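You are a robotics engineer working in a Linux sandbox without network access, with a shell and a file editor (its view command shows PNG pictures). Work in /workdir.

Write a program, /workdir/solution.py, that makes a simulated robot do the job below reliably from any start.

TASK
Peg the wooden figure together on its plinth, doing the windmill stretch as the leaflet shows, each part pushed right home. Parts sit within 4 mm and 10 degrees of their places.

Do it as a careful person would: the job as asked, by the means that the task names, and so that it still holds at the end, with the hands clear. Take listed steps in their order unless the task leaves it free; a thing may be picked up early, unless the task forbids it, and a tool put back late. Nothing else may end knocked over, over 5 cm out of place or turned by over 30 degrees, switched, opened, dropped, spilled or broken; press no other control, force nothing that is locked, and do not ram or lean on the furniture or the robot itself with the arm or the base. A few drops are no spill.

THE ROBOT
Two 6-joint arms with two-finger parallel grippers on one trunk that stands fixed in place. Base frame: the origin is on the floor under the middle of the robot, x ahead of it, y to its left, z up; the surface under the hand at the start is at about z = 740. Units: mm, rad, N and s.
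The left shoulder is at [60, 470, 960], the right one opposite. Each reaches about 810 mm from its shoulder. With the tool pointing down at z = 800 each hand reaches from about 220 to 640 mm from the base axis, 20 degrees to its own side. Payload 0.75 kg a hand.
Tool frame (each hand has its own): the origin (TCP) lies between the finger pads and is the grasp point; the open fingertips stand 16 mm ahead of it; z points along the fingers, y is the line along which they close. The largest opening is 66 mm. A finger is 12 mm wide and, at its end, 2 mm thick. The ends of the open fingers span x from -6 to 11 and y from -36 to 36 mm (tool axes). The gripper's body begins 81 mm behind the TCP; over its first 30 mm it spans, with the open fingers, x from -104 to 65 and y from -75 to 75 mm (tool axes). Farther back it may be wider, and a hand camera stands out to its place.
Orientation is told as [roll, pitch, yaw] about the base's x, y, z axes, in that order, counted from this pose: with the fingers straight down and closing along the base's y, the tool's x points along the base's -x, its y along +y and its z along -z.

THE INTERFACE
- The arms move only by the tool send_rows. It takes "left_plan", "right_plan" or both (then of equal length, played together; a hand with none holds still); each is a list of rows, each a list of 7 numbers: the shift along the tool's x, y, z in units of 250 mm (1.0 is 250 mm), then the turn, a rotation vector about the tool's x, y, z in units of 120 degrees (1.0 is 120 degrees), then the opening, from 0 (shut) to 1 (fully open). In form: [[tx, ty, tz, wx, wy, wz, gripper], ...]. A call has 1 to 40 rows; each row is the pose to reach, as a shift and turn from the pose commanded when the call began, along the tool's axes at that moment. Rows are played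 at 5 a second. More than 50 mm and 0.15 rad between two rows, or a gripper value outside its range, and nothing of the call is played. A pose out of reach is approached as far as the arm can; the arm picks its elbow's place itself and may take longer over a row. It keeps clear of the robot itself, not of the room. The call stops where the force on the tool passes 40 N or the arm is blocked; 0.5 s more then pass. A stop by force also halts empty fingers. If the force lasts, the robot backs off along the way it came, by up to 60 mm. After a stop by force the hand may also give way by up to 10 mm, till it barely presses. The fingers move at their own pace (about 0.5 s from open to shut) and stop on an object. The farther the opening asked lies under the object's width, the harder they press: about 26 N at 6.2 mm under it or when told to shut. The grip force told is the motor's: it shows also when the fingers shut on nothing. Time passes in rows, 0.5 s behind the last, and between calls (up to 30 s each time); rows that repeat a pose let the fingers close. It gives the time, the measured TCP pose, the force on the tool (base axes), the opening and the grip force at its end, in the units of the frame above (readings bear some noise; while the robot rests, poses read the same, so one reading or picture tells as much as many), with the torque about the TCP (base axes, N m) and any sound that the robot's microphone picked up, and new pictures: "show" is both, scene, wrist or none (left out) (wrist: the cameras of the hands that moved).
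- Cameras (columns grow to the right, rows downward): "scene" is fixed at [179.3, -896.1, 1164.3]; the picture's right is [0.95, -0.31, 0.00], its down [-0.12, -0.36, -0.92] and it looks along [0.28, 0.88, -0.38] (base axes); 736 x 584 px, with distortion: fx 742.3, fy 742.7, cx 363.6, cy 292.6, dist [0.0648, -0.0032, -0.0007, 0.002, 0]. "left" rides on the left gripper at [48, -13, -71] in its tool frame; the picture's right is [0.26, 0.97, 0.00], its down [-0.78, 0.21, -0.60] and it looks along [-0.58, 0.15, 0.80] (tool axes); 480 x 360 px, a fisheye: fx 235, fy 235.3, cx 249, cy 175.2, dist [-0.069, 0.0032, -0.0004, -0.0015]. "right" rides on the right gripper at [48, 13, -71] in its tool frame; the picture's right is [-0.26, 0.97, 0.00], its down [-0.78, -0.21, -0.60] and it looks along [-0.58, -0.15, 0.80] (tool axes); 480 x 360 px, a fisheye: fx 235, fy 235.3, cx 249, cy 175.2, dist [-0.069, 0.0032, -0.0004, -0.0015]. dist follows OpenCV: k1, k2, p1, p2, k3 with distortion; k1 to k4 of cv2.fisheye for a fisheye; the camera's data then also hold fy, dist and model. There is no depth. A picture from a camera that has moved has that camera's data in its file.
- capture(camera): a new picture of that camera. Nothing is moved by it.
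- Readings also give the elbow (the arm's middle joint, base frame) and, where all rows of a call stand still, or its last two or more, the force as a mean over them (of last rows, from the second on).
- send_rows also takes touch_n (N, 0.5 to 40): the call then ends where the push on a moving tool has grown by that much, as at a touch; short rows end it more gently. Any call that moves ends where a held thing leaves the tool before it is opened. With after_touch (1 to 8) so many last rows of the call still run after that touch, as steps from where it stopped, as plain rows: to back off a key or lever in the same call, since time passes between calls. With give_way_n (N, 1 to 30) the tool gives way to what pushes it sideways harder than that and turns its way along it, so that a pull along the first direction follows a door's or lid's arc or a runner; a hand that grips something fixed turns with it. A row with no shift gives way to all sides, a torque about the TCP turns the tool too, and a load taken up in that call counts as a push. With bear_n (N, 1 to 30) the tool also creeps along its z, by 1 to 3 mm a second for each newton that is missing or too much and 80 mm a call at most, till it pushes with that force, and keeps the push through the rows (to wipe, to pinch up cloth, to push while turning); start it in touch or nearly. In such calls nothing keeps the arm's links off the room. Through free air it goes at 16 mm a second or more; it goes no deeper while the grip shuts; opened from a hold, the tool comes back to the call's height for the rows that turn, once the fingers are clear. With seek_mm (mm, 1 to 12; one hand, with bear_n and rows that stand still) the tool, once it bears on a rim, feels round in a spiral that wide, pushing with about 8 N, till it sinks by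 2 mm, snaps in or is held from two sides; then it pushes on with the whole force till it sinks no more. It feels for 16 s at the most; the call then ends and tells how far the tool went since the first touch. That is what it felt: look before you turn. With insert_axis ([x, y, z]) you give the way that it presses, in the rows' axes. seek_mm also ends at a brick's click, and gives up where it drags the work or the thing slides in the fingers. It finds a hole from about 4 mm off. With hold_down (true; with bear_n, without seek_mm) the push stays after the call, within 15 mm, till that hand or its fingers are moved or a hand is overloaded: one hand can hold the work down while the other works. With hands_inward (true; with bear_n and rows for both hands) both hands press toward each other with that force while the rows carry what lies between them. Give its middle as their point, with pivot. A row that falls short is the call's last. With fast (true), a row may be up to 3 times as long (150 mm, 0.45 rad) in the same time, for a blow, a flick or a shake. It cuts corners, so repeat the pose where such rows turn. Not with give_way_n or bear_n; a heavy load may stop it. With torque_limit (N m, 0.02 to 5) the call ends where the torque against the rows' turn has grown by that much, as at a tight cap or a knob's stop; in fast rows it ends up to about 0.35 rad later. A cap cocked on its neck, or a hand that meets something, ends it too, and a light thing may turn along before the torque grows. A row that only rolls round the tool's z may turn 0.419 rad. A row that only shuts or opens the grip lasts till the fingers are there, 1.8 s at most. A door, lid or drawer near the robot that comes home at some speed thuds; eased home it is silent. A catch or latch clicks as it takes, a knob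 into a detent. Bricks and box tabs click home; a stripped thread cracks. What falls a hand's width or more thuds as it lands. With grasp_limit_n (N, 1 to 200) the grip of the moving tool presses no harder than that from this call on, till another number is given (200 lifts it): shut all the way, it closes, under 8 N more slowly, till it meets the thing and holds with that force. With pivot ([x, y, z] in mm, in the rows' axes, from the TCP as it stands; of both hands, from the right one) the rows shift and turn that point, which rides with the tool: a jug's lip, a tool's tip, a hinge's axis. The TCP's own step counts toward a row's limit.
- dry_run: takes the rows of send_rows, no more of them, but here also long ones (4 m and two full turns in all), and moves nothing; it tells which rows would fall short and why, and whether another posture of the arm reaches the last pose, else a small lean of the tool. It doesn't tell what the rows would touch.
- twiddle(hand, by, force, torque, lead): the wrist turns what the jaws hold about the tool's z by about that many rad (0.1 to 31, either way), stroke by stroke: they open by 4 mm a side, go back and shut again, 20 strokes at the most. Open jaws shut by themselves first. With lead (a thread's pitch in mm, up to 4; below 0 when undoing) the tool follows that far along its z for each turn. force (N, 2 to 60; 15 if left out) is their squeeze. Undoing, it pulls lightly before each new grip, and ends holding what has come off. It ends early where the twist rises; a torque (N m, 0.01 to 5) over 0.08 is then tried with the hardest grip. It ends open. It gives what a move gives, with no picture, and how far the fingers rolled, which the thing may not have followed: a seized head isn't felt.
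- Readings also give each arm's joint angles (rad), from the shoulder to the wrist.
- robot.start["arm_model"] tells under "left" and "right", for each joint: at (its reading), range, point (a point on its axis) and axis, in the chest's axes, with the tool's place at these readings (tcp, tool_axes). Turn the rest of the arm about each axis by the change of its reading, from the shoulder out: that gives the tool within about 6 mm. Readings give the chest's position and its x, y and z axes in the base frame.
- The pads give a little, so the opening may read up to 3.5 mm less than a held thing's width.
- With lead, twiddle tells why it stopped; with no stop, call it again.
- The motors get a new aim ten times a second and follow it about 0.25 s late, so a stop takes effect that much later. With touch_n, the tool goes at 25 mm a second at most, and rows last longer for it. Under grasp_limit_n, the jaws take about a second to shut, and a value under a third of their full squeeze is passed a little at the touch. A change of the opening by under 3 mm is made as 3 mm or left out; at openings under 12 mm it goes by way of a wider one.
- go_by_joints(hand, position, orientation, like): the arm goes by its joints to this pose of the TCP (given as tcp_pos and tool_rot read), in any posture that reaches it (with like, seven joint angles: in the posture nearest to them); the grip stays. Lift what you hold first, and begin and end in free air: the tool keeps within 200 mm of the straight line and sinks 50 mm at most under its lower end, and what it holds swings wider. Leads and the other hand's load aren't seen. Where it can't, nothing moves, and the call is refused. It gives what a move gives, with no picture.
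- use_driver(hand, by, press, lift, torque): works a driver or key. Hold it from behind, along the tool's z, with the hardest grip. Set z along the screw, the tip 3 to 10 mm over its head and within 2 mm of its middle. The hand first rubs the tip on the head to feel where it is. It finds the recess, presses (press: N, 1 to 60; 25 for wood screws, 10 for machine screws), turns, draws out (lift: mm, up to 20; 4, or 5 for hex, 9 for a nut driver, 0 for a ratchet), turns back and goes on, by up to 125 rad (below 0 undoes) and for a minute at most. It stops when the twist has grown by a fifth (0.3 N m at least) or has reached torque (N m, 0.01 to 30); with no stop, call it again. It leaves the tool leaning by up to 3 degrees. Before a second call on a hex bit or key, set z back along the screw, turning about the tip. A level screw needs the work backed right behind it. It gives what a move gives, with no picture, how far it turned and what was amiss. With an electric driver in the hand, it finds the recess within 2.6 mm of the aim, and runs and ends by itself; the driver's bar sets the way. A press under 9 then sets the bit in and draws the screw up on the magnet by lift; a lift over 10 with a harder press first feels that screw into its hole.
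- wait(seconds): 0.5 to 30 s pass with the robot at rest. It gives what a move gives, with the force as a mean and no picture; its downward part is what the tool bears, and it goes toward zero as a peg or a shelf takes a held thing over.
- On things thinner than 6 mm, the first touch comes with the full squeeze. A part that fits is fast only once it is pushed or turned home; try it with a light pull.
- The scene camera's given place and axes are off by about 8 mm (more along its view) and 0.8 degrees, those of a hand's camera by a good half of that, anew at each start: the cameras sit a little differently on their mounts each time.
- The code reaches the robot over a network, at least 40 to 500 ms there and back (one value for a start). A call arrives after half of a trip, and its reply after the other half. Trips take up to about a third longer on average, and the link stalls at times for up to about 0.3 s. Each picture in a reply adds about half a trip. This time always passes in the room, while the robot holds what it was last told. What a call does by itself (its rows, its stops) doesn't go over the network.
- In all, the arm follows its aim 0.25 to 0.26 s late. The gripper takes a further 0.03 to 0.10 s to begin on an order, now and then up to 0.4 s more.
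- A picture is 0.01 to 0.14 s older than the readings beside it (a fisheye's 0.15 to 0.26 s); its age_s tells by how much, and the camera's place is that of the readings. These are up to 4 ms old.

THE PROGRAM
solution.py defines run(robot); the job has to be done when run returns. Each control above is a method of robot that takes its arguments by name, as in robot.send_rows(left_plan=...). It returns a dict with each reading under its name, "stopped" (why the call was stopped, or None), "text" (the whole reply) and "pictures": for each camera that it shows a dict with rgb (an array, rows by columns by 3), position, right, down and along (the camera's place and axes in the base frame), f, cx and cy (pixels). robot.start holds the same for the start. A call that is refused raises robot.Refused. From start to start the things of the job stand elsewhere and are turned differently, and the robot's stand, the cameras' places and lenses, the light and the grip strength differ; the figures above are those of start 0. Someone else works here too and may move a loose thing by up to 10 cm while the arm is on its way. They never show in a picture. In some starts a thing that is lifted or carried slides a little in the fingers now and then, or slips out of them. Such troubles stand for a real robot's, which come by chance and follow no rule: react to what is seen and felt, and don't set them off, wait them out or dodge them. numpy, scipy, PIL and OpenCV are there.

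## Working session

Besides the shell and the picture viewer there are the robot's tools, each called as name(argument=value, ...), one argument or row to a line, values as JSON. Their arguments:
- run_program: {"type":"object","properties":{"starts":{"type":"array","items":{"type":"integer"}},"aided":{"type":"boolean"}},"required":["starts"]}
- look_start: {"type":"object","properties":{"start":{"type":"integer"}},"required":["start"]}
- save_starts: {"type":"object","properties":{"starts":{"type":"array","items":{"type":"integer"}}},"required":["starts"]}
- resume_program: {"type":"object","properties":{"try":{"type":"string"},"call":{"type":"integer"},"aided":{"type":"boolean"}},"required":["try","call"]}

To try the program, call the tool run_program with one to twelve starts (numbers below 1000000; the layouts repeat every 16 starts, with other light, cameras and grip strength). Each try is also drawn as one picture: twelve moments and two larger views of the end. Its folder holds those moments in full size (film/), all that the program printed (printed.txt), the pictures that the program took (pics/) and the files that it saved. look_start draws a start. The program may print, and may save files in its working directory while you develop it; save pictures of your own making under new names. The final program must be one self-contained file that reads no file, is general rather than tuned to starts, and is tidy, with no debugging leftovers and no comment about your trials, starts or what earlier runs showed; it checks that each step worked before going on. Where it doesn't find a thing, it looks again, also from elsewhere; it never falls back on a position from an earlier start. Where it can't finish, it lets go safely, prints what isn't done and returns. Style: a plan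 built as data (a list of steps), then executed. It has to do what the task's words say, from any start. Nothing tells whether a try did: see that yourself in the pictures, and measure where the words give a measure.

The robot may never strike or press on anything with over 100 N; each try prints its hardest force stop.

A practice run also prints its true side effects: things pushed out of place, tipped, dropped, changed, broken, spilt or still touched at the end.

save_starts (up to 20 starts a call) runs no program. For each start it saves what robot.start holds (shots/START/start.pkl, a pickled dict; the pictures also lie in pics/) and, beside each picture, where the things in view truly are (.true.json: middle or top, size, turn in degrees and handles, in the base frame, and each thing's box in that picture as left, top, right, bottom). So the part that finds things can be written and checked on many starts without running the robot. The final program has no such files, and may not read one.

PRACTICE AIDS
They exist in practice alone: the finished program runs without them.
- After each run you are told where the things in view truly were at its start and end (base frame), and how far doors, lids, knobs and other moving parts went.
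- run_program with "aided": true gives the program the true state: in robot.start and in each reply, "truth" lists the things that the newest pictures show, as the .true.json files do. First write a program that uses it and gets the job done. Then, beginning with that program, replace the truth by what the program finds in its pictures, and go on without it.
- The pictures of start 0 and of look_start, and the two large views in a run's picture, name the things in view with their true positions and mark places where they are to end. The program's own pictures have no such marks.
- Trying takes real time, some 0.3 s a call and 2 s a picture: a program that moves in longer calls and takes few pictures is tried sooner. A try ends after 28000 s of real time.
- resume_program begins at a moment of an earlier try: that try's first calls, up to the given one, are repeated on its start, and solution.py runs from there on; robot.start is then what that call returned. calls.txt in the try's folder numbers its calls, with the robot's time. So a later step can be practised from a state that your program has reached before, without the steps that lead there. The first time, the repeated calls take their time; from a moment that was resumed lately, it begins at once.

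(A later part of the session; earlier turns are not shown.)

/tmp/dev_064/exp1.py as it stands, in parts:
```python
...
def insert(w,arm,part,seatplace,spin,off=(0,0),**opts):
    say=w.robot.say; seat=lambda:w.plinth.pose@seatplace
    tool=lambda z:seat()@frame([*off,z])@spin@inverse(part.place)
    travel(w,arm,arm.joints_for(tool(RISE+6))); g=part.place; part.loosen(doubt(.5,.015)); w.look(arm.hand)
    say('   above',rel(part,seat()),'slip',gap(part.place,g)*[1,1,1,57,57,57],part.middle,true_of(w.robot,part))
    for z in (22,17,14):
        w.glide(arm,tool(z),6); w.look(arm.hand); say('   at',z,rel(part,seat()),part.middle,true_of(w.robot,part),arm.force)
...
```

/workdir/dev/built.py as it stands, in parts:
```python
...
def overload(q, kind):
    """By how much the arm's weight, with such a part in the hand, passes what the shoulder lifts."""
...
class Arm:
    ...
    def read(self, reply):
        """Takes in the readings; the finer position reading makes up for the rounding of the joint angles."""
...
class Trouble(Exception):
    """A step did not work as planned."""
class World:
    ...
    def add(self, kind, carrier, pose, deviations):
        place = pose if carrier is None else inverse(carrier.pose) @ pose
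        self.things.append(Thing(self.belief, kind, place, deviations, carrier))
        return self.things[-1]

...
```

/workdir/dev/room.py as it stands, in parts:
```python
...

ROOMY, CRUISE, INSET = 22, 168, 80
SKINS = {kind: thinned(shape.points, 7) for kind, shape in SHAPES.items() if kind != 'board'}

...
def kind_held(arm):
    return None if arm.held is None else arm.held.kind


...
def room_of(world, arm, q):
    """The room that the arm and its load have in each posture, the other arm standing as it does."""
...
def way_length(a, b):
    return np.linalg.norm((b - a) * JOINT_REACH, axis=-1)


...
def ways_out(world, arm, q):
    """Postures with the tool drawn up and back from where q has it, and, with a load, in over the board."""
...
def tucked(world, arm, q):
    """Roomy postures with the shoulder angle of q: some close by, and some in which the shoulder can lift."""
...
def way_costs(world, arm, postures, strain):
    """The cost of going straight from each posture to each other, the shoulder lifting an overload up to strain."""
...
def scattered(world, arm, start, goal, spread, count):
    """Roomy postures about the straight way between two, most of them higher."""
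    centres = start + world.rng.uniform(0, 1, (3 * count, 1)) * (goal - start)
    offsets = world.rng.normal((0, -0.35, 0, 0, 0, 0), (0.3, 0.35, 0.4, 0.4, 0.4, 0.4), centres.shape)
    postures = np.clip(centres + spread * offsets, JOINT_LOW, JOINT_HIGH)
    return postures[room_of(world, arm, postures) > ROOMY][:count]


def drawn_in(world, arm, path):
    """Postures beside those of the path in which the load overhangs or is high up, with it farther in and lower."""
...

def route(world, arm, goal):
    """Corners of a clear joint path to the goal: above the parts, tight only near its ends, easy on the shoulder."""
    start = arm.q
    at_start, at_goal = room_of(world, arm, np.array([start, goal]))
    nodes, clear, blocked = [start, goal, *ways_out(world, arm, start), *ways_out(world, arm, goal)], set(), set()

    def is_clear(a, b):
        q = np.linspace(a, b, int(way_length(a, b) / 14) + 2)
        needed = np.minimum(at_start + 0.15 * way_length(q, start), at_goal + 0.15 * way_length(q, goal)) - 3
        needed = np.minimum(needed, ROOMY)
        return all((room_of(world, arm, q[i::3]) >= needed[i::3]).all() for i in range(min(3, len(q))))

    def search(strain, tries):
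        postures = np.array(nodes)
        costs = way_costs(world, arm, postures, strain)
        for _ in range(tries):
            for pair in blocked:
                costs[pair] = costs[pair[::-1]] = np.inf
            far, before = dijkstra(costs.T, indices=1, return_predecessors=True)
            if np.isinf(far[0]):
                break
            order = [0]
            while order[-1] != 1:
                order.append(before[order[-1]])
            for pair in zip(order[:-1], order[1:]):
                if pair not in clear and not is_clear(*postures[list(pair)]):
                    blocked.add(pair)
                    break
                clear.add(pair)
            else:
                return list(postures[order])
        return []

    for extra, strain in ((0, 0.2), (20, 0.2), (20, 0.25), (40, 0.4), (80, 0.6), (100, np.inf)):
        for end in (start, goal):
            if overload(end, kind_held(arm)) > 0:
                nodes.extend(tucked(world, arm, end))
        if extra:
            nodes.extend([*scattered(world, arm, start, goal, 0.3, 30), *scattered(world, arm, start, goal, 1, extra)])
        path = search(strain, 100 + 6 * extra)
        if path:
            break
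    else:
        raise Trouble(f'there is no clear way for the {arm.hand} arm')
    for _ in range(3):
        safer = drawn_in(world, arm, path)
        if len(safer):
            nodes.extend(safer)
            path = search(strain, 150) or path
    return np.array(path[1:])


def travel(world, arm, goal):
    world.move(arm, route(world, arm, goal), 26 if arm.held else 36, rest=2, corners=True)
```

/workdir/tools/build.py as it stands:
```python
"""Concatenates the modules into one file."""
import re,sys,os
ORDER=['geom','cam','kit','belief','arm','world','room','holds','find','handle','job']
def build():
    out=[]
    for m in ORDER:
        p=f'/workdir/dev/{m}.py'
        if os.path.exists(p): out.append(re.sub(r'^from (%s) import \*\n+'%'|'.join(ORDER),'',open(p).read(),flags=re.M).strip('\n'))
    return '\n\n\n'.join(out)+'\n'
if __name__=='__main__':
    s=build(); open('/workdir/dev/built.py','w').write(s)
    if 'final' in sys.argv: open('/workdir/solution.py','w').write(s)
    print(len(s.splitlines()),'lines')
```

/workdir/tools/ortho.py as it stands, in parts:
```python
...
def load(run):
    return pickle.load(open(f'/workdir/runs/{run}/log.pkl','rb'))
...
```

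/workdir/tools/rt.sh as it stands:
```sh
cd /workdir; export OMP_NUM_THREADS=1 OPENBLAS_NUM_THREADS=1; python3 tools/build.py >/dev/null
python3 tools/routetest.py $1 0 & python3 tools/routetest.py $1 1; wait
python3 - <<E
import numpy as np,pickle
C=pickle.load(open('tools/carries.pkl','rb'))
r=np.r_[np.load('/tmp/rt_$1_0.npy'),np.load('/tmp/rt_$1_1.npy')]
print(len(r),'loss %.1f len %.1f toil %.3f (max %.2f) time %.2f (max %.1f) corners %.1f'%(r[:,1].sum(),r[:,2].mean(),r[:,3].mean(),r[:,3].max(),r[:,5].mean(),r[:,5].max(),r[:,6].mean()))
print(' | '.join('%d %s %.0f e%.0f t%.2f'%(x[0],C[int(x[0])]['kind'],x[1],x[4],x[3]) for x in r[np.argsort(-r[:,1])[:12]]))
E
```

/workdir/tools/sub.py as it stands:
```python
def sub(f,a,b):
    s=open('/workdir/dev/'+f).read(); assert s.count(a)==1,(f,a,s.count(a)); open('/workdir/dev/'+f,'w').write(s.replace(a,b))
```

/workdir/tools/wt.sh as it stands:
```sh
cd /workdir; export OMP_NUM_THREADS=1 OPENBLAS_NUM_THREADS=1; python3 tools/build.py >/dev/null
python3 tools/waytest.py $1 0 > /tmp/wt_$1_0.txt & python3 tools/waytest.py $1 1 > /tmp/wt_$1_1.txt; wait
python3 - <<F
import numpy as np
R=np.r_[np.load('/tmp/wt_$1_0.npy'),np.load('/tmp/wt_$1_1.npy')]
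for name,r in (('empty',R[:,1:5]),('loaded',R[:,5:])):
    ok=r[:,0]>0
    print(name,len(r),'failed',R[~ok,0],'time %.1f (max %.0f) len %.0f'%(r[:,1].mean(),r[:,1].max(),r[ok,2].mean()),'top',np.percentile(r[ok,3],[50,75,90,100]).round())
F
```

```bash
cd /workdir && python3 - <<'E'
import re
s=open('dev/room.py').read()
a=s.index('def route(world, arm, goal):'); b=s.index('def travel(')
s=s[:a]+'''def route(world, arm, goal):
    """Corners of a clear joint path to the goal: above the parts, tight only near its ends, easy on the shoulder."""
    start = arm.q
    at_start, at_goal = room_of(world, arm, np.array([start, goal]))
    nodes, clear, blocked = [start, goal, *ways_out(world, arm, start), *ways_out(world, arm, goal)], set(), set()

    def is_clear(a, b):
        q = np.linspace(a, b, int(way_length(a, b) / 14) + 2)
        needed = np.minimum(at_start + 0.15 * way_length(q, start), at_goal + 0.15 * way_length(q, goal)) - 3
        needed = np.minimum(needed, ROOMY)
        return all((room_of(world, arm, q[i::3]) >= needed[i::3]).all() for i in range(min(3, len(q))))

    def search(strain, tries):
        """The cheapest clear path over the nodes; each blocked way makes the untried ones at its ends dearer."""
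        postures = np.array(nodes)
        costs, doubts = way_costs(world, arm, postures, strain), np.zeros(len(nodes))
        for pair in blocked:
            costs[pair] = costs[pair[::-1]] = np.inf
        untried = np.ones_like(costs)
        for pair in clear:
            untried[pair] = 0
        for _ in range(tries):
            far, before = dijkstra((costs * (1 + untried * (doubts[:, None] + doubts))).T, indices=1,
                                   return_predecessors=True)
            if np.isinf(far[0]):
                break
            order = [0]
            while order[-1] != 1:
                order.append(before[order[-1]])
            for pair in zip(order[:-1], order[1:]):
                if untried[pair] and not is_clear(*postures[list(pair)]):
                    blocked.add(pair)
                    costs[pair] = costs[pair[::-1]] = np.inf
                    doubts[list(pair)] += DOUBT
                    break
                clear.add(pair)
                untried[pair] = 0
            else:
                return list(postures[order])
        return []

    for extra, strain in ((0, 0.2), (20, 0.2), (20, 0.25), (40, 0.4), (80, 0.6), (100, np.inf)):
        for end in (start, goal):
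            if overload(end, kind_held(arm)) > 0:
                nodes.extend(tucked(world, arm, end))
        if extra:
            nodes.extend(scattered(world, arm, start, goal, 1, extra))
        path = search(strain, 100 + 6 * extra)
        if path:
            break
    else:
        raise Trouble(f'there is no clear way for the {arm.hand} arm')
    for _ in range(3):
        safer = drawn_in(world, arm, path)
        if len(safer):
            nodes.extend([*safer, *scattered(world, arm, start, goal, 0.3, 15)])
            path = search(strain, 150) or path
    return np.array(path[1:])


'''+s[b:]
s=s.replace("ROOMY, CRUISE, INSET = 22, 168, 80","ROOMY, CRUISE, INSET = 22, 168, 80\nimport os; DOUBT = float(os.environ.get('DOUBT', 0.05))")
open('dev/room.py','w').write(s)
E
time DOUBT=0.05 bash tools/wt.sh d05; time DOUBT=0.2 bash tools/wt.sh d20
```

```text
empty 38 failed [] time 0.1 (max 1) len 88 top [291. 297. 398. 681.]
loaded 38 failed [] time 4.3 (max 8) len 128 top [285. 306. 371. 445.]
empty 38 failed [] time 0.1 (max 1) len 89 top [291. 342. 398. 681.]
loaded 38 failed [] time 3.2 (max 6) len 129 top [276. 298. 302. 445.]
real	1m51.146s
user	3m27.866s
sys	0m0.321s

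real	1m28.594s
user	2m50.134s
sys	0m0.393s
```

```bash
cd /workdir && time N=114 DOUBT=0.1 bash tools/wt.sh d10; DOUBT=0.1 bash tools/rt.sh d10
```

```text
empty 114 failed [] time 0.1 (max 1) len 88 top [292. 297. 392. 681.]
loaded 114 failed [] time 3.9 (max 7) len 132 top [271. 303. 351. 641.]
186 loss 395.6 len 89.0 toil 0.006 (max 0.19) time 0.81 (max 10.6) corners 4.3
41 head 42 e-14 t0.00 | 113 head 24 e-21 t0.00 | 240 trunk 18 e-43 t0.12 | 28 head 15 e-4 t0.00 | 11 head 15 e-22 t0.00 | 70 head 12 e-33 t0.00 | 198 trunk 11 e-8 t0.05 | 85 head 11 e-33 t0.00 | 217 head 11 e6 t0.00 | 128 head 10 e-34 t0.00 | 155 head 10 e-24 t0.00 | 242 head 8 e-7 t0.00
real	4m51.501s
user	9m22.159s
sys	0m0.587s
```

```bash
cd /workdir && python3 - <<'E'
import sys; sys.path.insert(0,'tools')
from sub import sub
sub('room.py',"\nimport os; DOUBT = float(os.environ.get('DOUBT', 0.05))","")
sub('room.py',"doubts[list(pair)] += DOUBT","doubts[list(pair)] += 0.1")
sub('room.py','''            far, before = dijkstra((costs * (1 + untried * (doubts[:, None] + doubts))).T, indices=1,
                                   return_predecessors=True)
''','''            prices = costs * (1 + untried * (doubts[:, None] + doubts))
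            far, before = dijkstra(prices.T, indices=1, return_predecessors=True)
''')
E
python3 tools/build.py final; awk 'length>120{print FILENAME": "FNR": "length}' solution.py; grep -n "import" solution.py; ls runs/065_start235; grep -v -E "send_rows$|capture$" runs/065_start235/calls.txt | head
```

```text
2621 lines
7:import copy
9:import cv2
10:import numpy as np
11:from scipy import ndimage
12:from scipy.sparse.csgraph import dijkstra
13:from scipy.spatial.distance import cdist
14:from scipy.spatial.transform import Rotation
calls.txt
film
film.png
pics
printed.txt
solution.py
```

View /workdir/runs/065_start235/film.png

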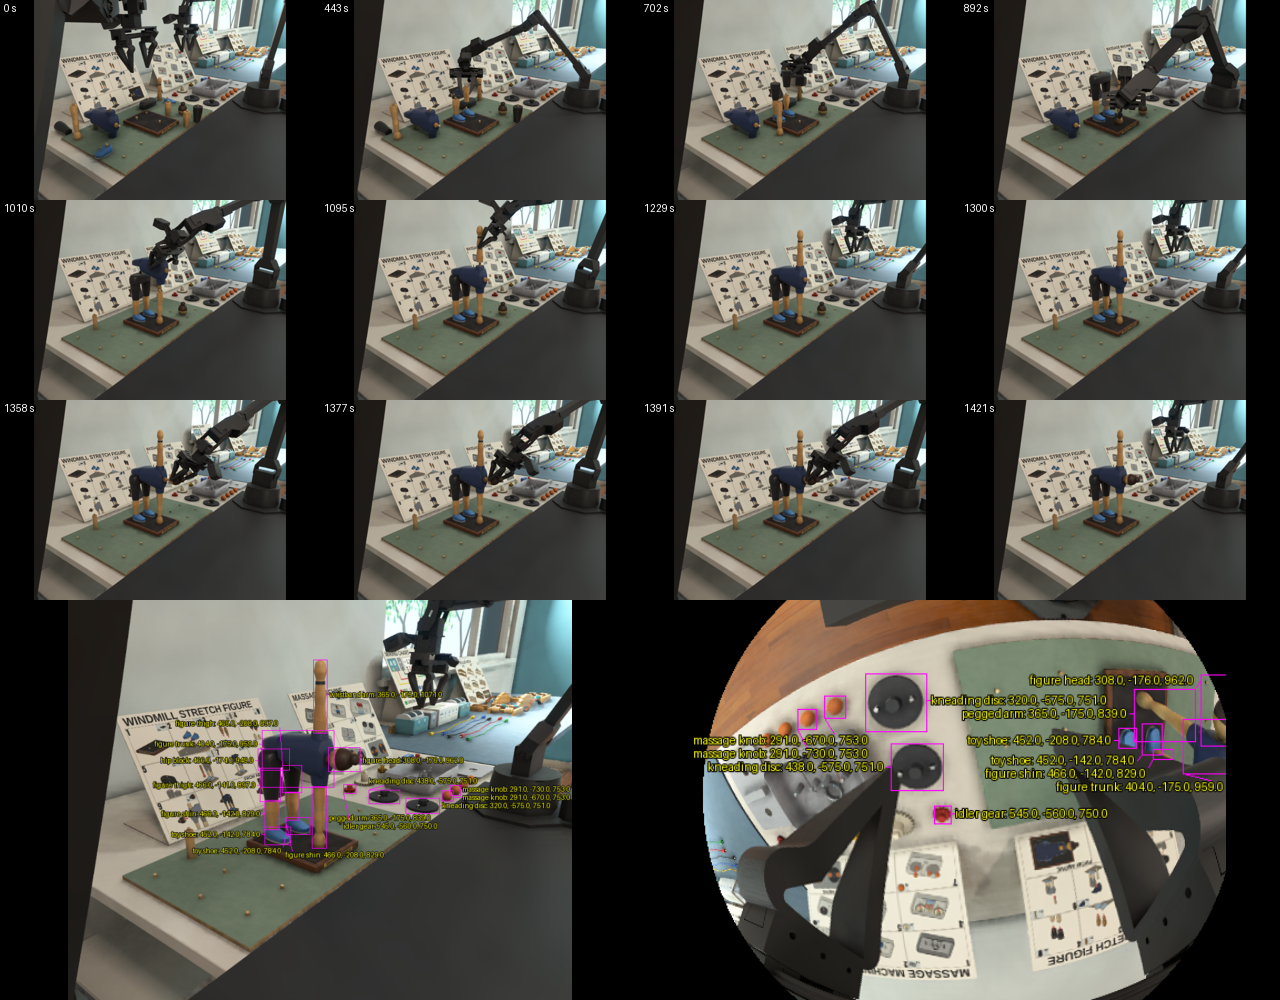

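```bash
cd /workdir && grep -H "blocked" runs/0[4-6]*/notes.txt | grep -i stop | cut -c1-260 | head -20; echo; grep -H blocked runs/0[4-6]*/printed.txt | cut -c1-120 | sort -u | head -20; cat dev/stub.txt
```

```text
runs/063_start217/notes.txt:[814]    STOP stopped in row 5 (right hand): the arm was blocked; the commanded pose is now the measured one
runs/063_start217/notes.txt:[814] TROUBLE the right arm stopped: stopped in row 5 (right hand): the arm was blocked; the commanded pose is now the measured one

runs/065_start235/printed.txt:trouble: the right arm stopped: stopped in row 14 (right hand): the arm was blocked; the c
import sys; sys.path.insert(0,'/workdir/dev')
from harness import run_logged as run
```

```bash
cd /workdir && grep -B14 -A10 "STOP stopped in row 5" runs/063_start217/notes.txt | cut -c1-220; python3 - <<'E'
import pickle,numpy as np
np.set_printoptions(precision=3,suppress=True,linewidth=160)
L=pickle.load(open('/workdir/runs/063_start217/log.pkl','rb'))
for e in L[810:817]:
    print(type(e), (e[0], {k:(len(v) if isinstance(v,list) else v) for k,v in e[1].items()}) if isinstance(e,tuple) else list(e)[:6])
    r=e[2] if isinstance(e,tuple) else e
    if r and 'right_joint angles' in r: print('   ',r['right_joint angles'],r['right_tcp_pos'],r['right_wrist_force'],r.get('stopped'))
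E
```

```text
[800]    inch [-1.4 -1.  -2.2 -0.4  0.2  0.4] dq [ 3.2 -6.1 29.6 -6.3 -9.4 -6. ] ov0.0
[801]    look 53/104 trunk mid[440.4  29.1 799.5] tilt37.3 true [440  26 799] yaw31 tilt37 foot701 
[802]    inch [-0.1  0.5  2.2 -0.1  0.  -0.1] dq [ -1.1   0.4 -14.9   2.3   7.1   6. ] ov0.0
[803]    look 56/119 trunk mid[440.4  29.1 799.4] tilt37.2 true [440  27 798] yaw31 tilt37 foot701 
[804]    inch [-0.2 -0.2 -1.3 -0.   0.2 -0.4] dq [ -0.2  -0.2  11.8  -0.1 -11.2   6. ] ov0.0
[805]    look 74/110 trunk mid[440.5  29.2 799.4] tilt37.2 true [440  26 799] yaw31 tilt37 foot701 
[808]    look 91/106 trunk mid[441.3  29.4 799.6] grip[ 1.4 -0.  -0.9  0.8  0.4  0. ] true [441  26 799] yaw31 tilt37 foot701 
[808]    holds 64.9 grip [21.6, 22.3]
[809]    inch [-0.1 -0.  -2.9  0.  -0.   0. ] dq [ 0.1 -1.4  2.5  0.  -1.4  0. ] ov1.0
[810]    inch [ 1.3 -1.4  1.4 -0.3  0.2  0.1] dq [ -2.9   0.4 -29.2   0.   35.5  -6. ] ov1.0
[811]    inch [ 0.4  0.8  2.4 -0.1  0.2  0.1] dq [  2.9   1.1 -22.3   2.   18.1   0. ] ov1.1
[812]    inch [-1.   0.3 -4.2 -0.7  0.3 -0. ] dq [  2.9   0.9 -47.1  -3.7  56.9   2. ] ov1.1
[813]    look 92/109 trunk mid[440.1  29.6 827.1] grip[ 1.3 -0.2 -1.   0.9  0.3  0. ] true [440  26 826] yaw31 tilt38 foot728 
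[813]  - bring
[814]    STOP stopped in row 5 (right hand): the arm was blocked; the commanded pose is now the measured one
[814] TROUBLE the right arm stopped: stopped in row 5 (right hand): the arm was blocked; the commanded pose is now the measured one
[816]    inch [ 1.   1.   0.8  0.1 -0.   0. ] dq [ -0.7   3.3 -19.2   1.8  14.2  -5. ] ov1.0
[817]    inch [ 0.5  0.6  0.6 -0.3  0.2  0. ] dq [  0.5   0.8 -15.1   1.2  21.6  -4. ] ov1.0
[818]    inch [ 0.4  0.  -0.3 -0.6  0.3 -0.1] dq [  0.1   0.7 -16.    0.   21.5  -2. ] ov1.0
[819]    inch [-0.1 -0.2 -3.5 -1.2  0.8 -0.3] dq [  0.1   1.4 -61.    6.   71.3 -12. ] ov1.0
[819] PUT AWAY
[819]  - bring
[823]    look 66/103 58/72 trunk mid[ 474.4 -269.7  821.2] rel[-22.7  -1.5  33.5   7.4   0.3  -2. ] grip[-0.9 -1.2 -7.1 -0.  -7.   1.1] true [ 475 -273  821] yaw199 tilt37 foot721 
[826]    look 83/103 57/66 trunk mid[ 474.4 -273.5  801.7] rel[-4.9 -0.2 11.5 -0.1  1.   0.3] grip[-0.3 -0.2 -8.2 -0.6 -7.9  0.2] true [ 475 -276  801] yaw201 tilt29 foot709 
[829]    look 82/100 55/68 trunk mid[ 476.  -272.9  803.2] rel[-6.5  0.9 11.6 -0.6 -0.1  0.3] grip[-0.3 -0.  -8.5 -0.6 -8.1  0.1] true [ 477 -275  803] yaw200 tilt28 foot711 
<class 'tuple'> ('send_rows', {'right_plan': 5})
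    [0.948, 1.065, 0.0, 0.613, -0.084, 1.361, -2.8] [429.2, 16.2, 823.5] [-3.9, -6.3, -4.0] None
<class 'tuple'> ('send_rows', {'right_plan': 4})
    [0.951, 1.065, 0.0, 0.59, -0.082, 1.379, -2.8] [428.3, 18.5, 829.5] [-1.3, -2.9, -3.2] None
<class 'tuple'> ('send_rows', {'right_plan': 10})
    [0.953, 1.066, 0.0, 0.543, -0.086, 1.436, -2.798] [426.9, 18.1, 842.9] [-3.5, -5.5, -3.5] None
<class 'tuple'> ('capture', {'camera': 'right'})
<class 'tuple'> ('send_rows', {'right_plan': 27})
    [1.018, 1.03, 0.0, 0.733, -0.243, 1.223, -2.775] [421.4, 28.6, 813.9] [-4.0, -6.2, -2.6] stopped in row 5 (right hand): the arm was blocked; the commanded pose is now the measured one
<class 'tuple'> ('send_rows', {'right_plan': 2})
    [1.016, 1.031, 0.0, 0.731, -0.239, 1.225, -2.775] [421.4, 28.5, 814.0] [-4.4, -6.7, -3.7] None
<class 'tuple'> ('send_rows', {'right_plan': 3})
    [1.016, 1.035, 0.0, 0.712, -0.237, 1.239, -2.78] [422.4, 29.5, 817.8] [-4.5, -6.2, -4.2] None
```

run_program(
  starts=[242,249,228,232,234,236,237,239,240,251],
)

```text
start 242: the program ran to its end; ended at 1208 s after 666 calls; force stops 0; side effects: none; picture: runs/066_start242/film.png
truly, at the start (base frame, mm): toy shoe middle [361.0, -4.0, 766.0], turned 36.0 degrees; toy shoe middle [276.0, -243.0, 766.0], turned -169.0 degrees; figure shin middle [503.0, 110.0, 787.0], turned 5.0 degrees; figure shin middle [337.0, -311.0, 787.0], turned 165.0 degrees; figure thigh middle [392.0, 118.0, 789.0], turned 145.0 degrees; figure thigh middle [424.0, -465.0, 789.0], turned -139.0 degrees; hip block middle [549.0, -339.0, 771.0], turned -111.0 degrees; pegged arm middle [550.0, 90.0, 821.0], turned -90.0 degrees; figure trunk middle [498.0, 0.0, 807.0], turned -90.0 degrees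; wristband arm middle [560.0, -430.0, 813.0], turned -90.0 degrees; figure head middle [549.0, -166.0, 780.0], turned 129.0 degrees; weighted plinth middle [410.0, -175.0, 763.0], turned -90.0 degrees; figure kit board middle [435.0, -175.0, 778.0], turned -90.0 degrees; kneading disc middle [438.0, -575.0, 751.0], turned -90.0 degrees; kneading disc middle [320.0, -575.0, 751.0], turned -90.0 degrees; idler gear middle [545.0, -560.0, 750.0], turned -90.0 degrees
truly, at the end (base frame, mm): toy shoe middle [451.0, -208.0, 784.0], turned -90.0 degrees; toy shoe middle [451.0, -142.0, 784.0], turned -90.0 degrees; figure shin middle [466.0, -208.0, 829.0], turned 173.0 degrees; figure shin middle [465.0, -142.0, 829.0], turned -155.0 degrees; figure thigh middle [465.0, -207.0, 897.0], turned -132.0 degrees; figure thigh middle [465.0, -142.0, 897.0], turned -87.0 degrees; hip block middle [465.0, -174.0, 949.0], turned -90.0 degrees; pegged arm middle [365.0, -175.0, 839.0], turned -83.0 degrees; figure trunk middle [404.0, -175.0, 959.0], turned -89.0 degrees; wristband arm middle [366.0, -175.0, 1071.0], turned -33.0 degrees; figure head middle [308.0, -176.0, 962.0], turned -101.0 degrees; kneading disc middle [320.0, -575.0, 751.0], turned -90.0 degrees; kneading disc middle [438.0, -575.0, 751.0], turned -90.0 degrees; massage knob middle [291.0, -670.0, 753.0], turned 90.0 degrees; massage knob middle [291.0, -730.0, 753.0], turned 90.0 degrees; idler gear middle [545.0, -560.0, 750.0], turned -90.0 degrees
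trouble: the head lies otherwise than it seemed
trouble: the head lies otherwise than it seemed
the figure is built

start 249: the program ran to its end; ended at 1109 s after 692 calls; force stops 0; side effects: fig trunk on the floor; fig trunk is still touched; picture: runs/066_start249/film.png
truly, at the start (base frame, mm): toy shoe middle [323.0, -106.0, 766.0], turned -172.0 degrees; toy shoe middle [523.0, -206.0, 766.0], turned 146.0 degrees; figure shin middle [329.0, 115.0, 787.0], turned -3.0 degrees; figure shin middle [594.0, 5.0, 787.0], turned -5.0 degrees; figure thigh middle [486.0, 217.0, 789.0], turned 13.0 degrees; figure thigh middle [627.0, -105.0, 789.0], turned 55.0 degrees; hip block middle [600.0, -220.0, 771.0], turned -90.0 degrees; pegged arm middle [600.0, 190.0, 821.0], turned -90.0 degrees; figure trunk middle [438.0, 69.0, 789.0], turned 86.0 degrees; wristband arm middle [610.0, -330.0, 813.0], turned -90.0 degrees; figure head middle [561.0, -357.0, 780.0], turned 86.0 degrees; weighted plinth middle [460.0, -75.0, 763.0], turned -90.0 degrees; figure kit board middle [485.0, -75.0, 778.0], turned -90.0 degrees; kneading disc middle [370.0, -475.0, 751.0], turned -90.0 degrees
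truly, at the end (base frame, mm): toy shoe middle [501.0, -42.0, 784.0], turned -90.0 degrees; toy shoe middle [501.0, -108.0, 784.0], turned -90.0 degrees; figure shin middle [515.0, -42.0, 829.0], turned -83.0 degrees; figure shin middle [516.0, -108.0, 829.0], turned -104.0 degrees; figure thigh middle [515.0, -42.0, 897.0], turned -59.0 degrees; figure thigh middle [516.0, -107.0, 897.0], turned 50.0 degrees; hip block middle [516.0, -74.0, 949.0], turned 90.0 degrees; pegged arm middle [415.0, -75.0, 839.0], turned -47.0 degrees; figure trunk middle [174.0, 75.0, 117.0], turned 0.0 degrees; figure head middle [561.0, -357.0, 780.0], turned 86.0 degrees; kneading disc middle [370.0, -475.0, 751.0], turned -90.0 degrees; massage knob middle [341.0, -570.0, 753.0], turned 90.0 degrees; massage knob middle [341.0, -630.0, 753.0], turned 90.0 degrees; kneading disc middle [488.0, -475.0, 751.0], turned -90.0 degrees; massage knob middle [341.0, -690.0, 753.0], turned 90.0 degrees; machine housing middle [461.0, -660.0, 765.0], turned -90.0 degrees
trouble: the thigh lies badly in the hand
trouble: the right arm stopped: stopped in row 7 (right hand): the held thing left the tool; the commanded pose is now the measured one
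trouble: no trunk is to be seen
trouble: no trunk is to be seen
trouble: no trunk is to be seen
trouble: no trunk is to be seen
trouble: no trunk is to be seen
trouble: no trunk is to be seen
not done: trunk, wristband arm, head

start 228: the program ran to its end; ended at 956 s after 633 calls; force stops 0; side effects: none; picture: runs/066_start228/film.png
truly, at the start (base frame, mm): toy shoe middle [320.0, -99.0, 766.0], turned 147.0 degrees; toy shoe middle [525.0, -332.0, 766.0], turned -137.0 degrees; figure shin middle [412.0, 51.0, 787.0], turned -161.0 degrees; figure shin middle [405.0, -315.0, 787.0], turned -155.0 degrees; figure thigh middle [536.0, 146.0, 789.0], turned -96.0 degrees; figure thigh middle [550.0, -417.0, 789.0], turned -88.0 degrees; hip block middle [623.0, -172.0, 771.0], turned -87.0 degrees; pegged arm middle [600.0, 140.0, 821.0], turned -90.0 degrees; figure trunk middle [548.0, 50.0, 807.0], turned -90.0 degrees; wristband arm middle [610.0, -380.0, 813.0], turned -90.0 degrees; figure head middle [540.0, -251.0, 780.0], turned 169.0 degrees; massage knob middle [341.0, -740.0, 753.0], turned 90.0 degrees; massage knob middle [341.0, -800.0, 753.0], turned 90.0 degrees; massage knob middle [341.0, -680.0, 753.0], turned 90.0 degrees; massage knob middle [341.0, -620.0, 753.0], turned 90.0 degrees; machine housing middle [461.0, -710.0, 765.0], turned -90.0 degrees
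truly, at the end (base frame, mm): toy shoe middle [501.0, -158.0, 784.0], turned -89.0 degrees; toy shoe middle [502.0, -92.0, 784.0], turned -90.0 degrees; figure shin middle [515.0, -158.0, 829.0], turned 159.0 degrees; figure shin middle [516.0, -92.0, 829.0], turned -79.0 degrees; figure thigh middle [516.0, -158.0, 897.0], turned -131.0 degrees; figure thigh middle [516.0, -92.0, 897.0], turned -29.0 degrees; hip block middle [516.0, -125.0, 949.0], turned -90.0 degrees; pegged arm middle [415.0, -125.0, 839.0], turned -57.0 degrees; figure trunk middle [454.0, -125.0, 959.0], turned -90.0 degrees; wristband arm middle [415.0, -125.0, 1071.0], turned -25.0 degrees; figure head middle [358.0, -126.0, 961.0], turned -90.0 degrees; kneading disc middle [370.0, -525.0, 751.0], turned -90.0 degrees; massage knob middle [341.0, -620.0, 753.0], turned 90.0 degrees; massage knob middle [341.0, -680.0, 753.0], turned 90.0 degrees; kneading disc middle [488.0, -525.0, 751.0], turned -90.0 degrees; massage knob middle [341.0, -740.0, 753.0], turned 90.0 degrees
the figure is built

start 232: the program ran to its end; ended at 824 s after 545 calls; force stops 0; side effects: none; picture: runs/066_start232/film.png
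truly, at the start (base frame, mm): toy shoe middle [443.0, -335.0, 766.0], turned 42.0 degrees; toy shoe middle [328.0, -414.0, 766.0], turned 110.0 degrees; figure shin middle [353.0, 108.0, 787.0], turned -46.0 degrees; figure shin middle [361.0, -343.0, 787.0], turned -69.0 degrees; figure thigh middle [462.0, 113.0, 789.0], turned -156.0 degrees; figure thigh middle [425.0, -412.0, 789.0], turned 147.0 degrees; hip block middle [615.0, -322.0, 771.0], turned -84.0 degrees; pegged arm middle [600.0, 90.0, 821.0], turned -90.0 degrees; figure trunk middle [548.0, 0.0, 807.0], turned -90.0 degrees; wristband arm middle [610.0, -430.0, 813.0], turned -90.0 degrees; figure head middle [524.0, -298.0, 780.0], turned -74.0 degrees; weighted plinth middle [460.0, -175.0, 763.0], turned -90.0 degrees; figure kit board middle [485.0, -175.0, 778.0], turned -90.0 degrees
truly, at the end (base frame, mm): toy shoe middle [501.0, -142.0, 784.0], turned -89.0 degrees; toy shoe middle [501.0, -208.0, 784.0], turned -89.0 degrees; figure shin middle [515.0, -207.0, 829.0], turned 33.0 degrees; figure shin middle [515.0, -141.0, 829.0], turned 117.0 degrees; figure thigh middle [516.0, -207.0, 897.0], turned -87.0 degrees; figure thigh middle [515.0, -141.0, 897.0], turned 13.0 degrees; hip block middle [516.0, -174.0, 949.0], turned 90.0 degrees; pegged arm middle [415.0, -174.0, 839.0], turned -168.0 degrees; figure trunk middle [454.0, -174.0, 959.0], turned -90.0 degrees; wristband arm middle [416.0, -174.0, 1071.0], turned 12.0 degrees; figure head middle [358.0, -175.0, 962.0], turned -60.0 degrees; kneading disc middle [370.0, -575.0, 751.0], turned -90.0 degrees; massage knob middle [341.0, -670.0, 753.0], turned 90.0 degrees; kneading disc middle [488.0, -575.0, 751.0],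 turned -90.0 degrees
trouble: the hip block is not where it should be
the figure is built

start 234: the program ran to its end; ended at 1098 s after 758 calls; force stops 0; side effects: none; picture: runs/066_start234/film.png
truly, at the start (base frame, mm): toy shoe middle [325.0, 51.0, 766.0], turned 73.0 degrees; toy shoe middle [402.0, -294.0, 766.0], turned 5.0 degrees; figure shin middle [426.0, 196.0, 787.0], turned -46.0 degrees; figure shin middle [534.0, -373.0, 787.0], turned -87.0 degrees; figure thigh middle [525.0, 202.0, 789.0], turned -98.0 degrees; figure thigh middle [338.0, -323.0, 789.0], turned 38.0 degrees; hip block middle [583.0, -228.0, 771.0], turned 175.0 degrees; pegged arm middle [600.0, 190.0, 821.0], turned -90.0 degrees; figure trunk middle [548.0, 100.0, 807.0], turned -90.0 degrees; wristband arm middle [610.0, -330.0, 813.0], turned -90.0 degrees; figure head middle [416.0, 66.0, 780.0], turned -52.0 degrees; weighted plinth middle [460.0, -75.0, 763.0], turned -90.0 degrees; figure kit board middle [485.0, -75.0, 778.0], turned -90.0 degrees; kneading disc middle [370.0, -475.0, 751.0], turned -90.0 degrees
truly, at the end (base frame, mm): toy shoe middle [501.0, -108.0, 784.0], turned -90.0 degrees; toy shoe middle [501.0, -42.0, 784.0], turned -90.0 degrees; figure shin middle [515.0, -108.0, 829.0], turned -68.0 degrees; figure shin middle [515.0, -42.0, 829.0], turned -14.0 degrees; figure thigh middle [515.0, -42.0, 897.0], turned -37.0 degrees; figure thigh middle [515.0, -108.0, 897.0], turned -177.0 degrees; hip block middle [515.0, -75.0, 949.0], turned -90.0 degrees; pegged arm middle [415.0, -75.0, 839.0], turned -115.0 degrees; figure trunk middle [454.0, -75.0, 959.0], turned -90.0 degrees; wristband arm middle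 [415.0, -75.0, 1071.0], turned 11.0 degrees; figure head middle [357.0, -75.0, 962.0], turned -94.0 degrees; kneading disc middle [370.0, -475.0, 751.0], turned -90.0 degrees; massage knob middle [341.0, -570.0, 753.0], turned 90.0 degrees; massage knob middle [341.0, -630.0, 753.0], turned 90.0 degrees; kneading disc middle [488.0, -475.0, 751.0], turned -90.0 degrees; massage knob middle [341.0, -690.0, 753.0], turned 90.0 degrees
the figure is built

start 236: the program ran to its end; ended at 1259 s after 940 calls; force stops 0; side effects: none; picture: runs/066_start236/film.png
truly, at the start (base frame, mm): toy shoe middle [591.0, -65.0, 766.0], turned -169.0 degrees; toy shoe middle [545.0, -356.0, 766.0], turned 174.0 degrees; figure shin middle [533.0, 223.0, 787.0], turned -161.0 degrees; figure shin middle [438.0, -209.0, 787.0], turned 12.0 degrees; figure thigh middle [646.0, 133.0, 789.0], turned 77.0 degrees; figure thigh middle [320.0, -151.0, 789.0], turned -17.0 degrees; hip block middle [600.0, -220.0, 771.0], turned -90.0 degrees; pegged arm middle [600.0, 190.0, 821.0], turned -90.0 degrees; figure trunk middle [488.0, 67.0, 789.0], turned 85.0 degrees; wristband arm middle [610.0, -330.0, 813.0], turned -90.0 degrees; figure head middle [319.0, -65.0, 780.0], turned -14.0 degrees; weighted plinth middle [460.0, -75.0, 763.0], turned -90.0 degrees; figure kit board middle [485.0, -75.0, 778.0], turned -90.0 degrees; kneading disc middle [370.0, -475.0, 751.0], turned -90.0 degrees
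truly, at the end (base frame, mm): toy shoe middle [501.0, -109.0, 784.0], turned -88.0 degrees; toy shoe middle [501.0, -42.0, 784.0], turned -88.0 degrees; figure shin middle [515.0, -108.0, 829.0], turned 164.0 degrees; figure shin middle [515.0, -42.0, 829.0], turned 89.0 degrees; figure thigh middle [515.0, -108.0, 897.0], turned 88.0 degrees; figure thigh middle [515.0, -42.0, 897.0], turned -159.0 degrees; hip block middle [515.0, -75.0, 950.0], turned 89.0 degrees; pegged arm middle [415.0, -75.0, 839.0], turned -112.0 degrees; figure trunk middle [454.0, -75.0, 960.0], turned -90.0 degrees; wristband arm middle [416.0, -75.0, 1071.0], turned -34.0 degrees; figure head middle [358.0, -75.0, 962.0], turned -87.0 degrees; massage knob middle [341.0, -570.0, 753.0], turned 90.0 degrees; kneading disc middle [370.0, -475.0, 751.0], turned -90.0 degrees; massage knob middle [341.0, -630.0, 753.0], turned 90.0 degrees; kneading disc middle [488.0, -475.0, 751.0], turned -90.0 degrees; massage knob middle [341.0, -690.0, 753.0], turned 90.0 degrees
the figure is built

start 237: the program ran to its end; ended at 856 s after 579 calls; force stops 0; side effects: none; picture: runs/066_start237/film.png
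truly, at the start (base frame, mm): toy shoe middle [574.0, -113.0, 766.0], turned 18.0 degrees; toy shoe middle [415.0, -476.0, 766.0], turned 18.0 degrees; figure shin middle [617.0, 108.0, 779.0], turned 37.0 degrees; figure shin middle [412.0, -401.0, 787.0], turned -138.0 degrees; figure thigh middle [350.0, 141.0, 781.0], turned 78.0 degrees; figure thigh middle [482.0, -455.0, 789.0], turned -160.0 degrees; hip block middle [581.0, -334.0, 771.0], turned 75.0 degrees; pegged arm middle [550.0, 90.0, 821.0], turned -90.0 degrees; figure trunk middle [498.0, 0.0, 807.0], turned -90.0 degrees; wristband arm middle [560.0, -430.0, 813.0], turned -90.0 degrees; figure head middle [268.0, -367.0, 780.0], turned 67.0 degrees; weighted plinth middle [410.0, -175.0, 763.0], turned -90.0 degrees; figure kit board middle [435.0, -175.0, 778.0], turned -90.0 degrees
truly, at the end (base frame, mm): toy shoe middle [451.0, -142.0, 784.0], turned -88.0 degrees; toy shoe middle [452.0, -207.0, 784.0], turned -90.0 degrees; figure shin middle [466.0, -207.0, 829.0], turned -48.0 degrees; figure shin middle [465.0, -141.0, 829.0], turned 85.0 degrees; figure thigh middle [466.0, -207.0, 897.0], turned 108.0 degrees; figure thigh middle [465.0, -141.0, 897.0], turned 47.0 degrees; hip block middle [466.0, -174.0, 949.0], turned 91.0 degrees; pegged arm middle [366.0, -175.0, 839.0], turned -75.0 degrees; figure trunk middle [404.0, -175.0, 959.0], turned -89.0 degrees; wristband arm middle [366.0, -175.0, 1071.0], turned -24.0 degrees; figure head middle [308.0, -175.0, 962.0], turned 96.0 degrees; kneading disc middle [320.0, -575.0, 751.0], turned -90.0 degrees; kneading disc middle [438.0, -575.0, 751.0], turned -90.0 degrees; massage knob middle [291.0, -670.0, 753.0], turned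 90.0 degrees; massage knob middle [291.0, -730.0, 753.0], turned 90.0 degrees; idler gear middle [545.0, -560.0, 750.0], turned -90.0 degrees
the figure is built

start 239: the program ran to its end; ended at 938 s after 688 calls; force stops 0; side effects: none; picture: runs/066_start239/film.png
truly, at the start (base frame, mm): toy shoe middle [360.0, 94.0, 766.0], turned 5.0 degrees; toy shoe middle [423.0, -417.0, 766.0], turned -2.0 degrees; figure shin middle [435.0, 32.0, 787.0], turned -92.0 degrees; figure shin middle [331.0, -168.0, 787.0], turned -113.0 degrees; figure thigh middle [651.0, 137.0, 789.0], turned -89.0 degrees; figure thigh middle [405.0, -240.0, 789.0], turned -162.0 degrees; hip block middle [536.0, -274.0, 771.0], turned 87.0 degrees; pegged arm middle [600.0, 140.0, 821.0], turned -90.0 degrees; figure trunk middle [548.0, 50.0, 807.0], turned -90.0 degrees; wristband arm middle [610.0, -380.0, 813.0], turned -90.0 degrees; figure head middle [623.0, -127.0, 780.0], turned -9.0 degrees; weighted plinth middle [460.0, -125.0, 763.0], turned -90.0 degrees; figure kit board middle [485.0, -125.0, 778.0], turned -90.0 degrees
truly, at the end (base frame, mm): toy shoe middle [501.0, -158.0, 784.0], turned -88.0 degrees; toy shoe middle [502.0, -92.0, 784.0], turned -90.0 degrees; figure shin middle [516.0, -158.0, 829.0], turned -129.0 degrees; figure shin middle [516.0, -92.0, 829.0], turned -52.0 degrees; figure thigh middle [515.0, -158.0, 897.0], turned 179.0 degrees; figure thigh middle [515.0, -92.0, 897.0], turned -69.0 degrees; hip block middle [515.0, -124.0, 949.0], turned 90.0 degrees; pegged arm middle [415.0, -125.0, 839.0], turned -65.0 degrees; figure trunk middle [454.0, -125.0, 959.0], turned -89.0 degrees; wristband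 arm middle [416.0, -125.0, 1071.0], turned -27.0 degrees; figure head middle [357.0, -125.0, 961.0], turned -96.0 degrees; kneading disc middle [370.0, -525.0, 751.0], turned -90.0 degrees; massage knob middle [341.0, -620.0, 753.0], turned 90.0 degrees; massage knob middle [341.0, -680.0, 753.0], turned 90.0 degrees; kneading disc middle [488.0, -525.0, 751.0], turned -90.0 degrees; massage knob middle [341.0, -740.0, 753.0], turned 90.0 degrees
the figure is built

start 240: the program ran to its end; ended at 1044 s after 676 calls; force stops 0; side effects: none; picture: runs/066_start240/film.png
truly, at the start (base frame, mm): toy shoe middle [552.0, -172.0, 766.0], turned -78.0 degrees; toy shoe middle [268.0, -378.0, 766.0], turned 139.0 degrees; figure shin middle [376.0, 76.0, 787.0], turned -172.0 degrees; figure shin middle [361.0, -364.0, 787.0], turned -10.0 degrees; figure thigh middle [309.0, 50.0, 789.0], turned -121.0 degrees; figure thigh middle [510.0, -402.0, 789.0], turned -13.0 degrees; hip block middle [516.0, -291.0, 771.0], turned 163.0 degrees; pegged arm middle [550.0, 140.0, 821.0], turned -90.0 degrees; figure trunk middle [498.0, 50.0, 807.0], turned -90.0 degrees; wristband arm middle [560.0, -380.0, 813.0], turned -90.0 degrees; figure head middle [555.0, -48.0, 780.0], turned 58.0 degrees; weighted plinth middle [410.0, -125.0, 763.0], turned -90.0 degrees; figure kit board middle [435.0, -125.0, 778.0], turned -90.0 degrees
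truly, at the end (base frame, mm): toy shoe middle [451.0, -159.0, 784.0], turned -89.0 degrees; toy shoe middle [452.0, -92.0, 784.0], turned -90.0 degrees; figure shin middle [465.0, -158.0, 829.0], turned -136.0 degrees; figure shin middle [466.0, -92.0, 829.0], turned -180.0 degrees; figure thigh middle [465.0, -92.0, 897.0], turned -32.0 degrees; figure thigh middle [465.0, -158.0, 897.0], turned 150.0 degrees; hip block middle [466.0, -125.0, 949.0], turned -90.0 degrees; pegged arm middle [365.0, -125.0, 839.0], turned -55.0 degrees; figure trunk middle [404.0, -125.0, 960.0], turned -90.0 degrees; wristband arm middle [366.0, -125.0, 1071.0], turned -133.0 degrees; figure head middle [308.0, -125.0, 962.0], turned -117.0 degrees; kneading disc middle [320.0, -525.0, 751.0], turned -90.0 degrees; massage knob middle [291.0, -620.0, 753.0], turned 90.0 degrees; kneading disc middle [438.0, -525.0, 751.0], turned -90.0 degrees; massage knob middle [291.0, -680.0, 753.0], turned 90.0 degrees; idler gear middle [545.0, -510.0, 750.0], turned -90.0 degrees
the figure is built

start 251: the program ran to its end; ended at 1039 s after 630 calls; force stops 0; side effects: none; picture: runs/066_start251/film.png
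truly, at the start (base frame, mm): toy shoe middle [390.0, 98.0, 766.0], turned 174.0 degrees; toy shoe middle [486.0, -424.0, 766.0], turned -61.0 degrees; figure shin middle [279.0, -247.0, 787.0], turned -169.0 degrees; figure shin middle [401.0, -285.0, 787.0], turned -38.0 degrees; figure thigh middle [649.0, 89.0, 759.0], turned -86.0 degrees; figure thigh middle [267.0, -318.0, 789.0], turned -88.0 degrees; hip block middle [550.0, -320.0, 771.0], turned -90.0 degrees; pegged arm middle [550.0, 90.0, 821.0], turned -90.0 degrees; figure trunk middle [498.0, 0.0, 807.0], turned -90.0 degrees; wristband arm middle [560.0, -430.0, 813.0], turned -90.0 degrees; figure head middle [357.0, -343.0, 780.0], turned 95.0 degrees; weighted plinth middle [410.0, -175.0, 763.0], turned -90.0 degrees; figure kit board middle [435.0, -175.0, 778.0], turned -90.0 degrees; kneading disc middle [438.0, -575.0, 751.0], turned -90.0 degrees; kneading disc middle [320.0, -575.0, 751.0], turned -90.0 degrees; idler gear middle [545.0, -560.0, 750.0], turned -90.0 degrees
truly, at the end (base frame, mm): toy shoe middle [452.0, -208.0, 784.0], turned -90.0 degrees; toy shoe middle [451.0, -142.0, 784.0], turned -87.0 degrees; figure shin middle [466.0, -207.0, 829.0], turned 152.0 degrees; figure shin middle [465.0, -141.0, 829.0], turned -70.0 degrees; figure thigh middle [466.0, -207.0, 897.0], turned 68.0 degrees; figure thigh middle [466.0, -141.0, 897.0], turned 172.0 degrees; hip block middle [466.0, -174.0, 949.0], turned 90.0 degrees; pegged arm middle [366.0, -175.0, 839.0], turned -141.0 degrees; figure trunk middle [404.0, -175.0, 959.0], turned -89.0 degrees; wristband arm middle [366.0, -175.0, 1071.0], turned -143.0 degrees; figure head middle [308.0, -176.0, 962.0],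 turned 94.0 degrees; kneading disc middle [320.0, -575.0, 751.0], turned -90.0 degrees; kneading disc middle [438.0, -575.0, 751.0], turned -90.0 degrees; massage knob middle [291.0, -670.0, 753.0], turned 90.0 degrees
the figure is built
```

```bash
cd /workdir && cp solution.py old/final_066.py && rm -rf /tmp/dev_066 && cp -r dev /tmp/dev_066; ls runs/066_start249/film runs/066_start249/pics | head -30; ls runs/066_start249/pics | wc -l; awk 'NR>590' runs/066_start249/calls.txt | head -70 | awk '{printf "%s %s %s | ",$1,$2,substr($4,1,4)}'
```

```text
runs/066_start249/film:
00_0s.png
01_184s.png
02_353s.png
03_500s.png
04_552s.png
05_608s.png
06_673s.png
07_718s.png
08_778s.png
09_852s.png
10_954s.png
11_1109s.png

runs/066_start249/pics:
000_left.json
000_left.png
000_right.json
000_right.png
000_scene.json
000_scene.png
001_left.json
001_left.png
002_right.json
002_right.png
006_left.json
006_left.png
009_left.json
009_left.png
011_left.json
576
591 881.2 send | 592 884.8 send | 593 884.9 capt | 594 889.5 send | 595 892.1 send | 596 892.1 capt | 597 895.9 send | 598 898.5 send | 599 898.6 capt | 600 902.5 send | 601 902.5 capt | 602 905.3 send | 603 905.4 capt | 604 909.2 send | 605 909.3 capt | 606 914.0 send | 607 917.1 send | 608 917.2 capt | 609 921.2 send | 610 924.1 send | 611 924.2 capt | 612 927.7 send | 613 927.8 capt | 614 932.4 send | 615 935.9 send | 616 936.0 capt | 617 940.7 send | 618 943.3 send | 619 943.3 capt | 620 947.1 send | 621 949.7 send | 622 949.8 capt | 623 953.7 send | 624 953.8 capt | 625 956.6 send | 626 956.7 capt | 627 960.6 send | 628 960.7 capt | 629 966.0 send | 630 969.2 send | 631 969.3 capt | 632 973.4 send | 633 976.4 send | 634 976.4 capt | 635 980.0 send | 636 980.1 capt | 637 984.8 send | 638 988.4 send | 639 988.5 capt |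 640 993.2 send | 641 995.8 send | 642 995.8 capt | 643 999.8 send | 644 1002.3 send | 645 1002.4 capt | 646 1006.5 send | 647 1006.5 capt | 648 1009.4 send | 649 1009.5 capt | 650 1013.4 send | 651 1013.4 capt | 652 1018.2 send | 653 1021.4 send | 654 1021.5 capt | 655 1025.3 send | 656 1028.3 send | 657 1028.4 capt | 658 1031.8 send | 659 1031.8 capt | 660 1036.4 send | 
```

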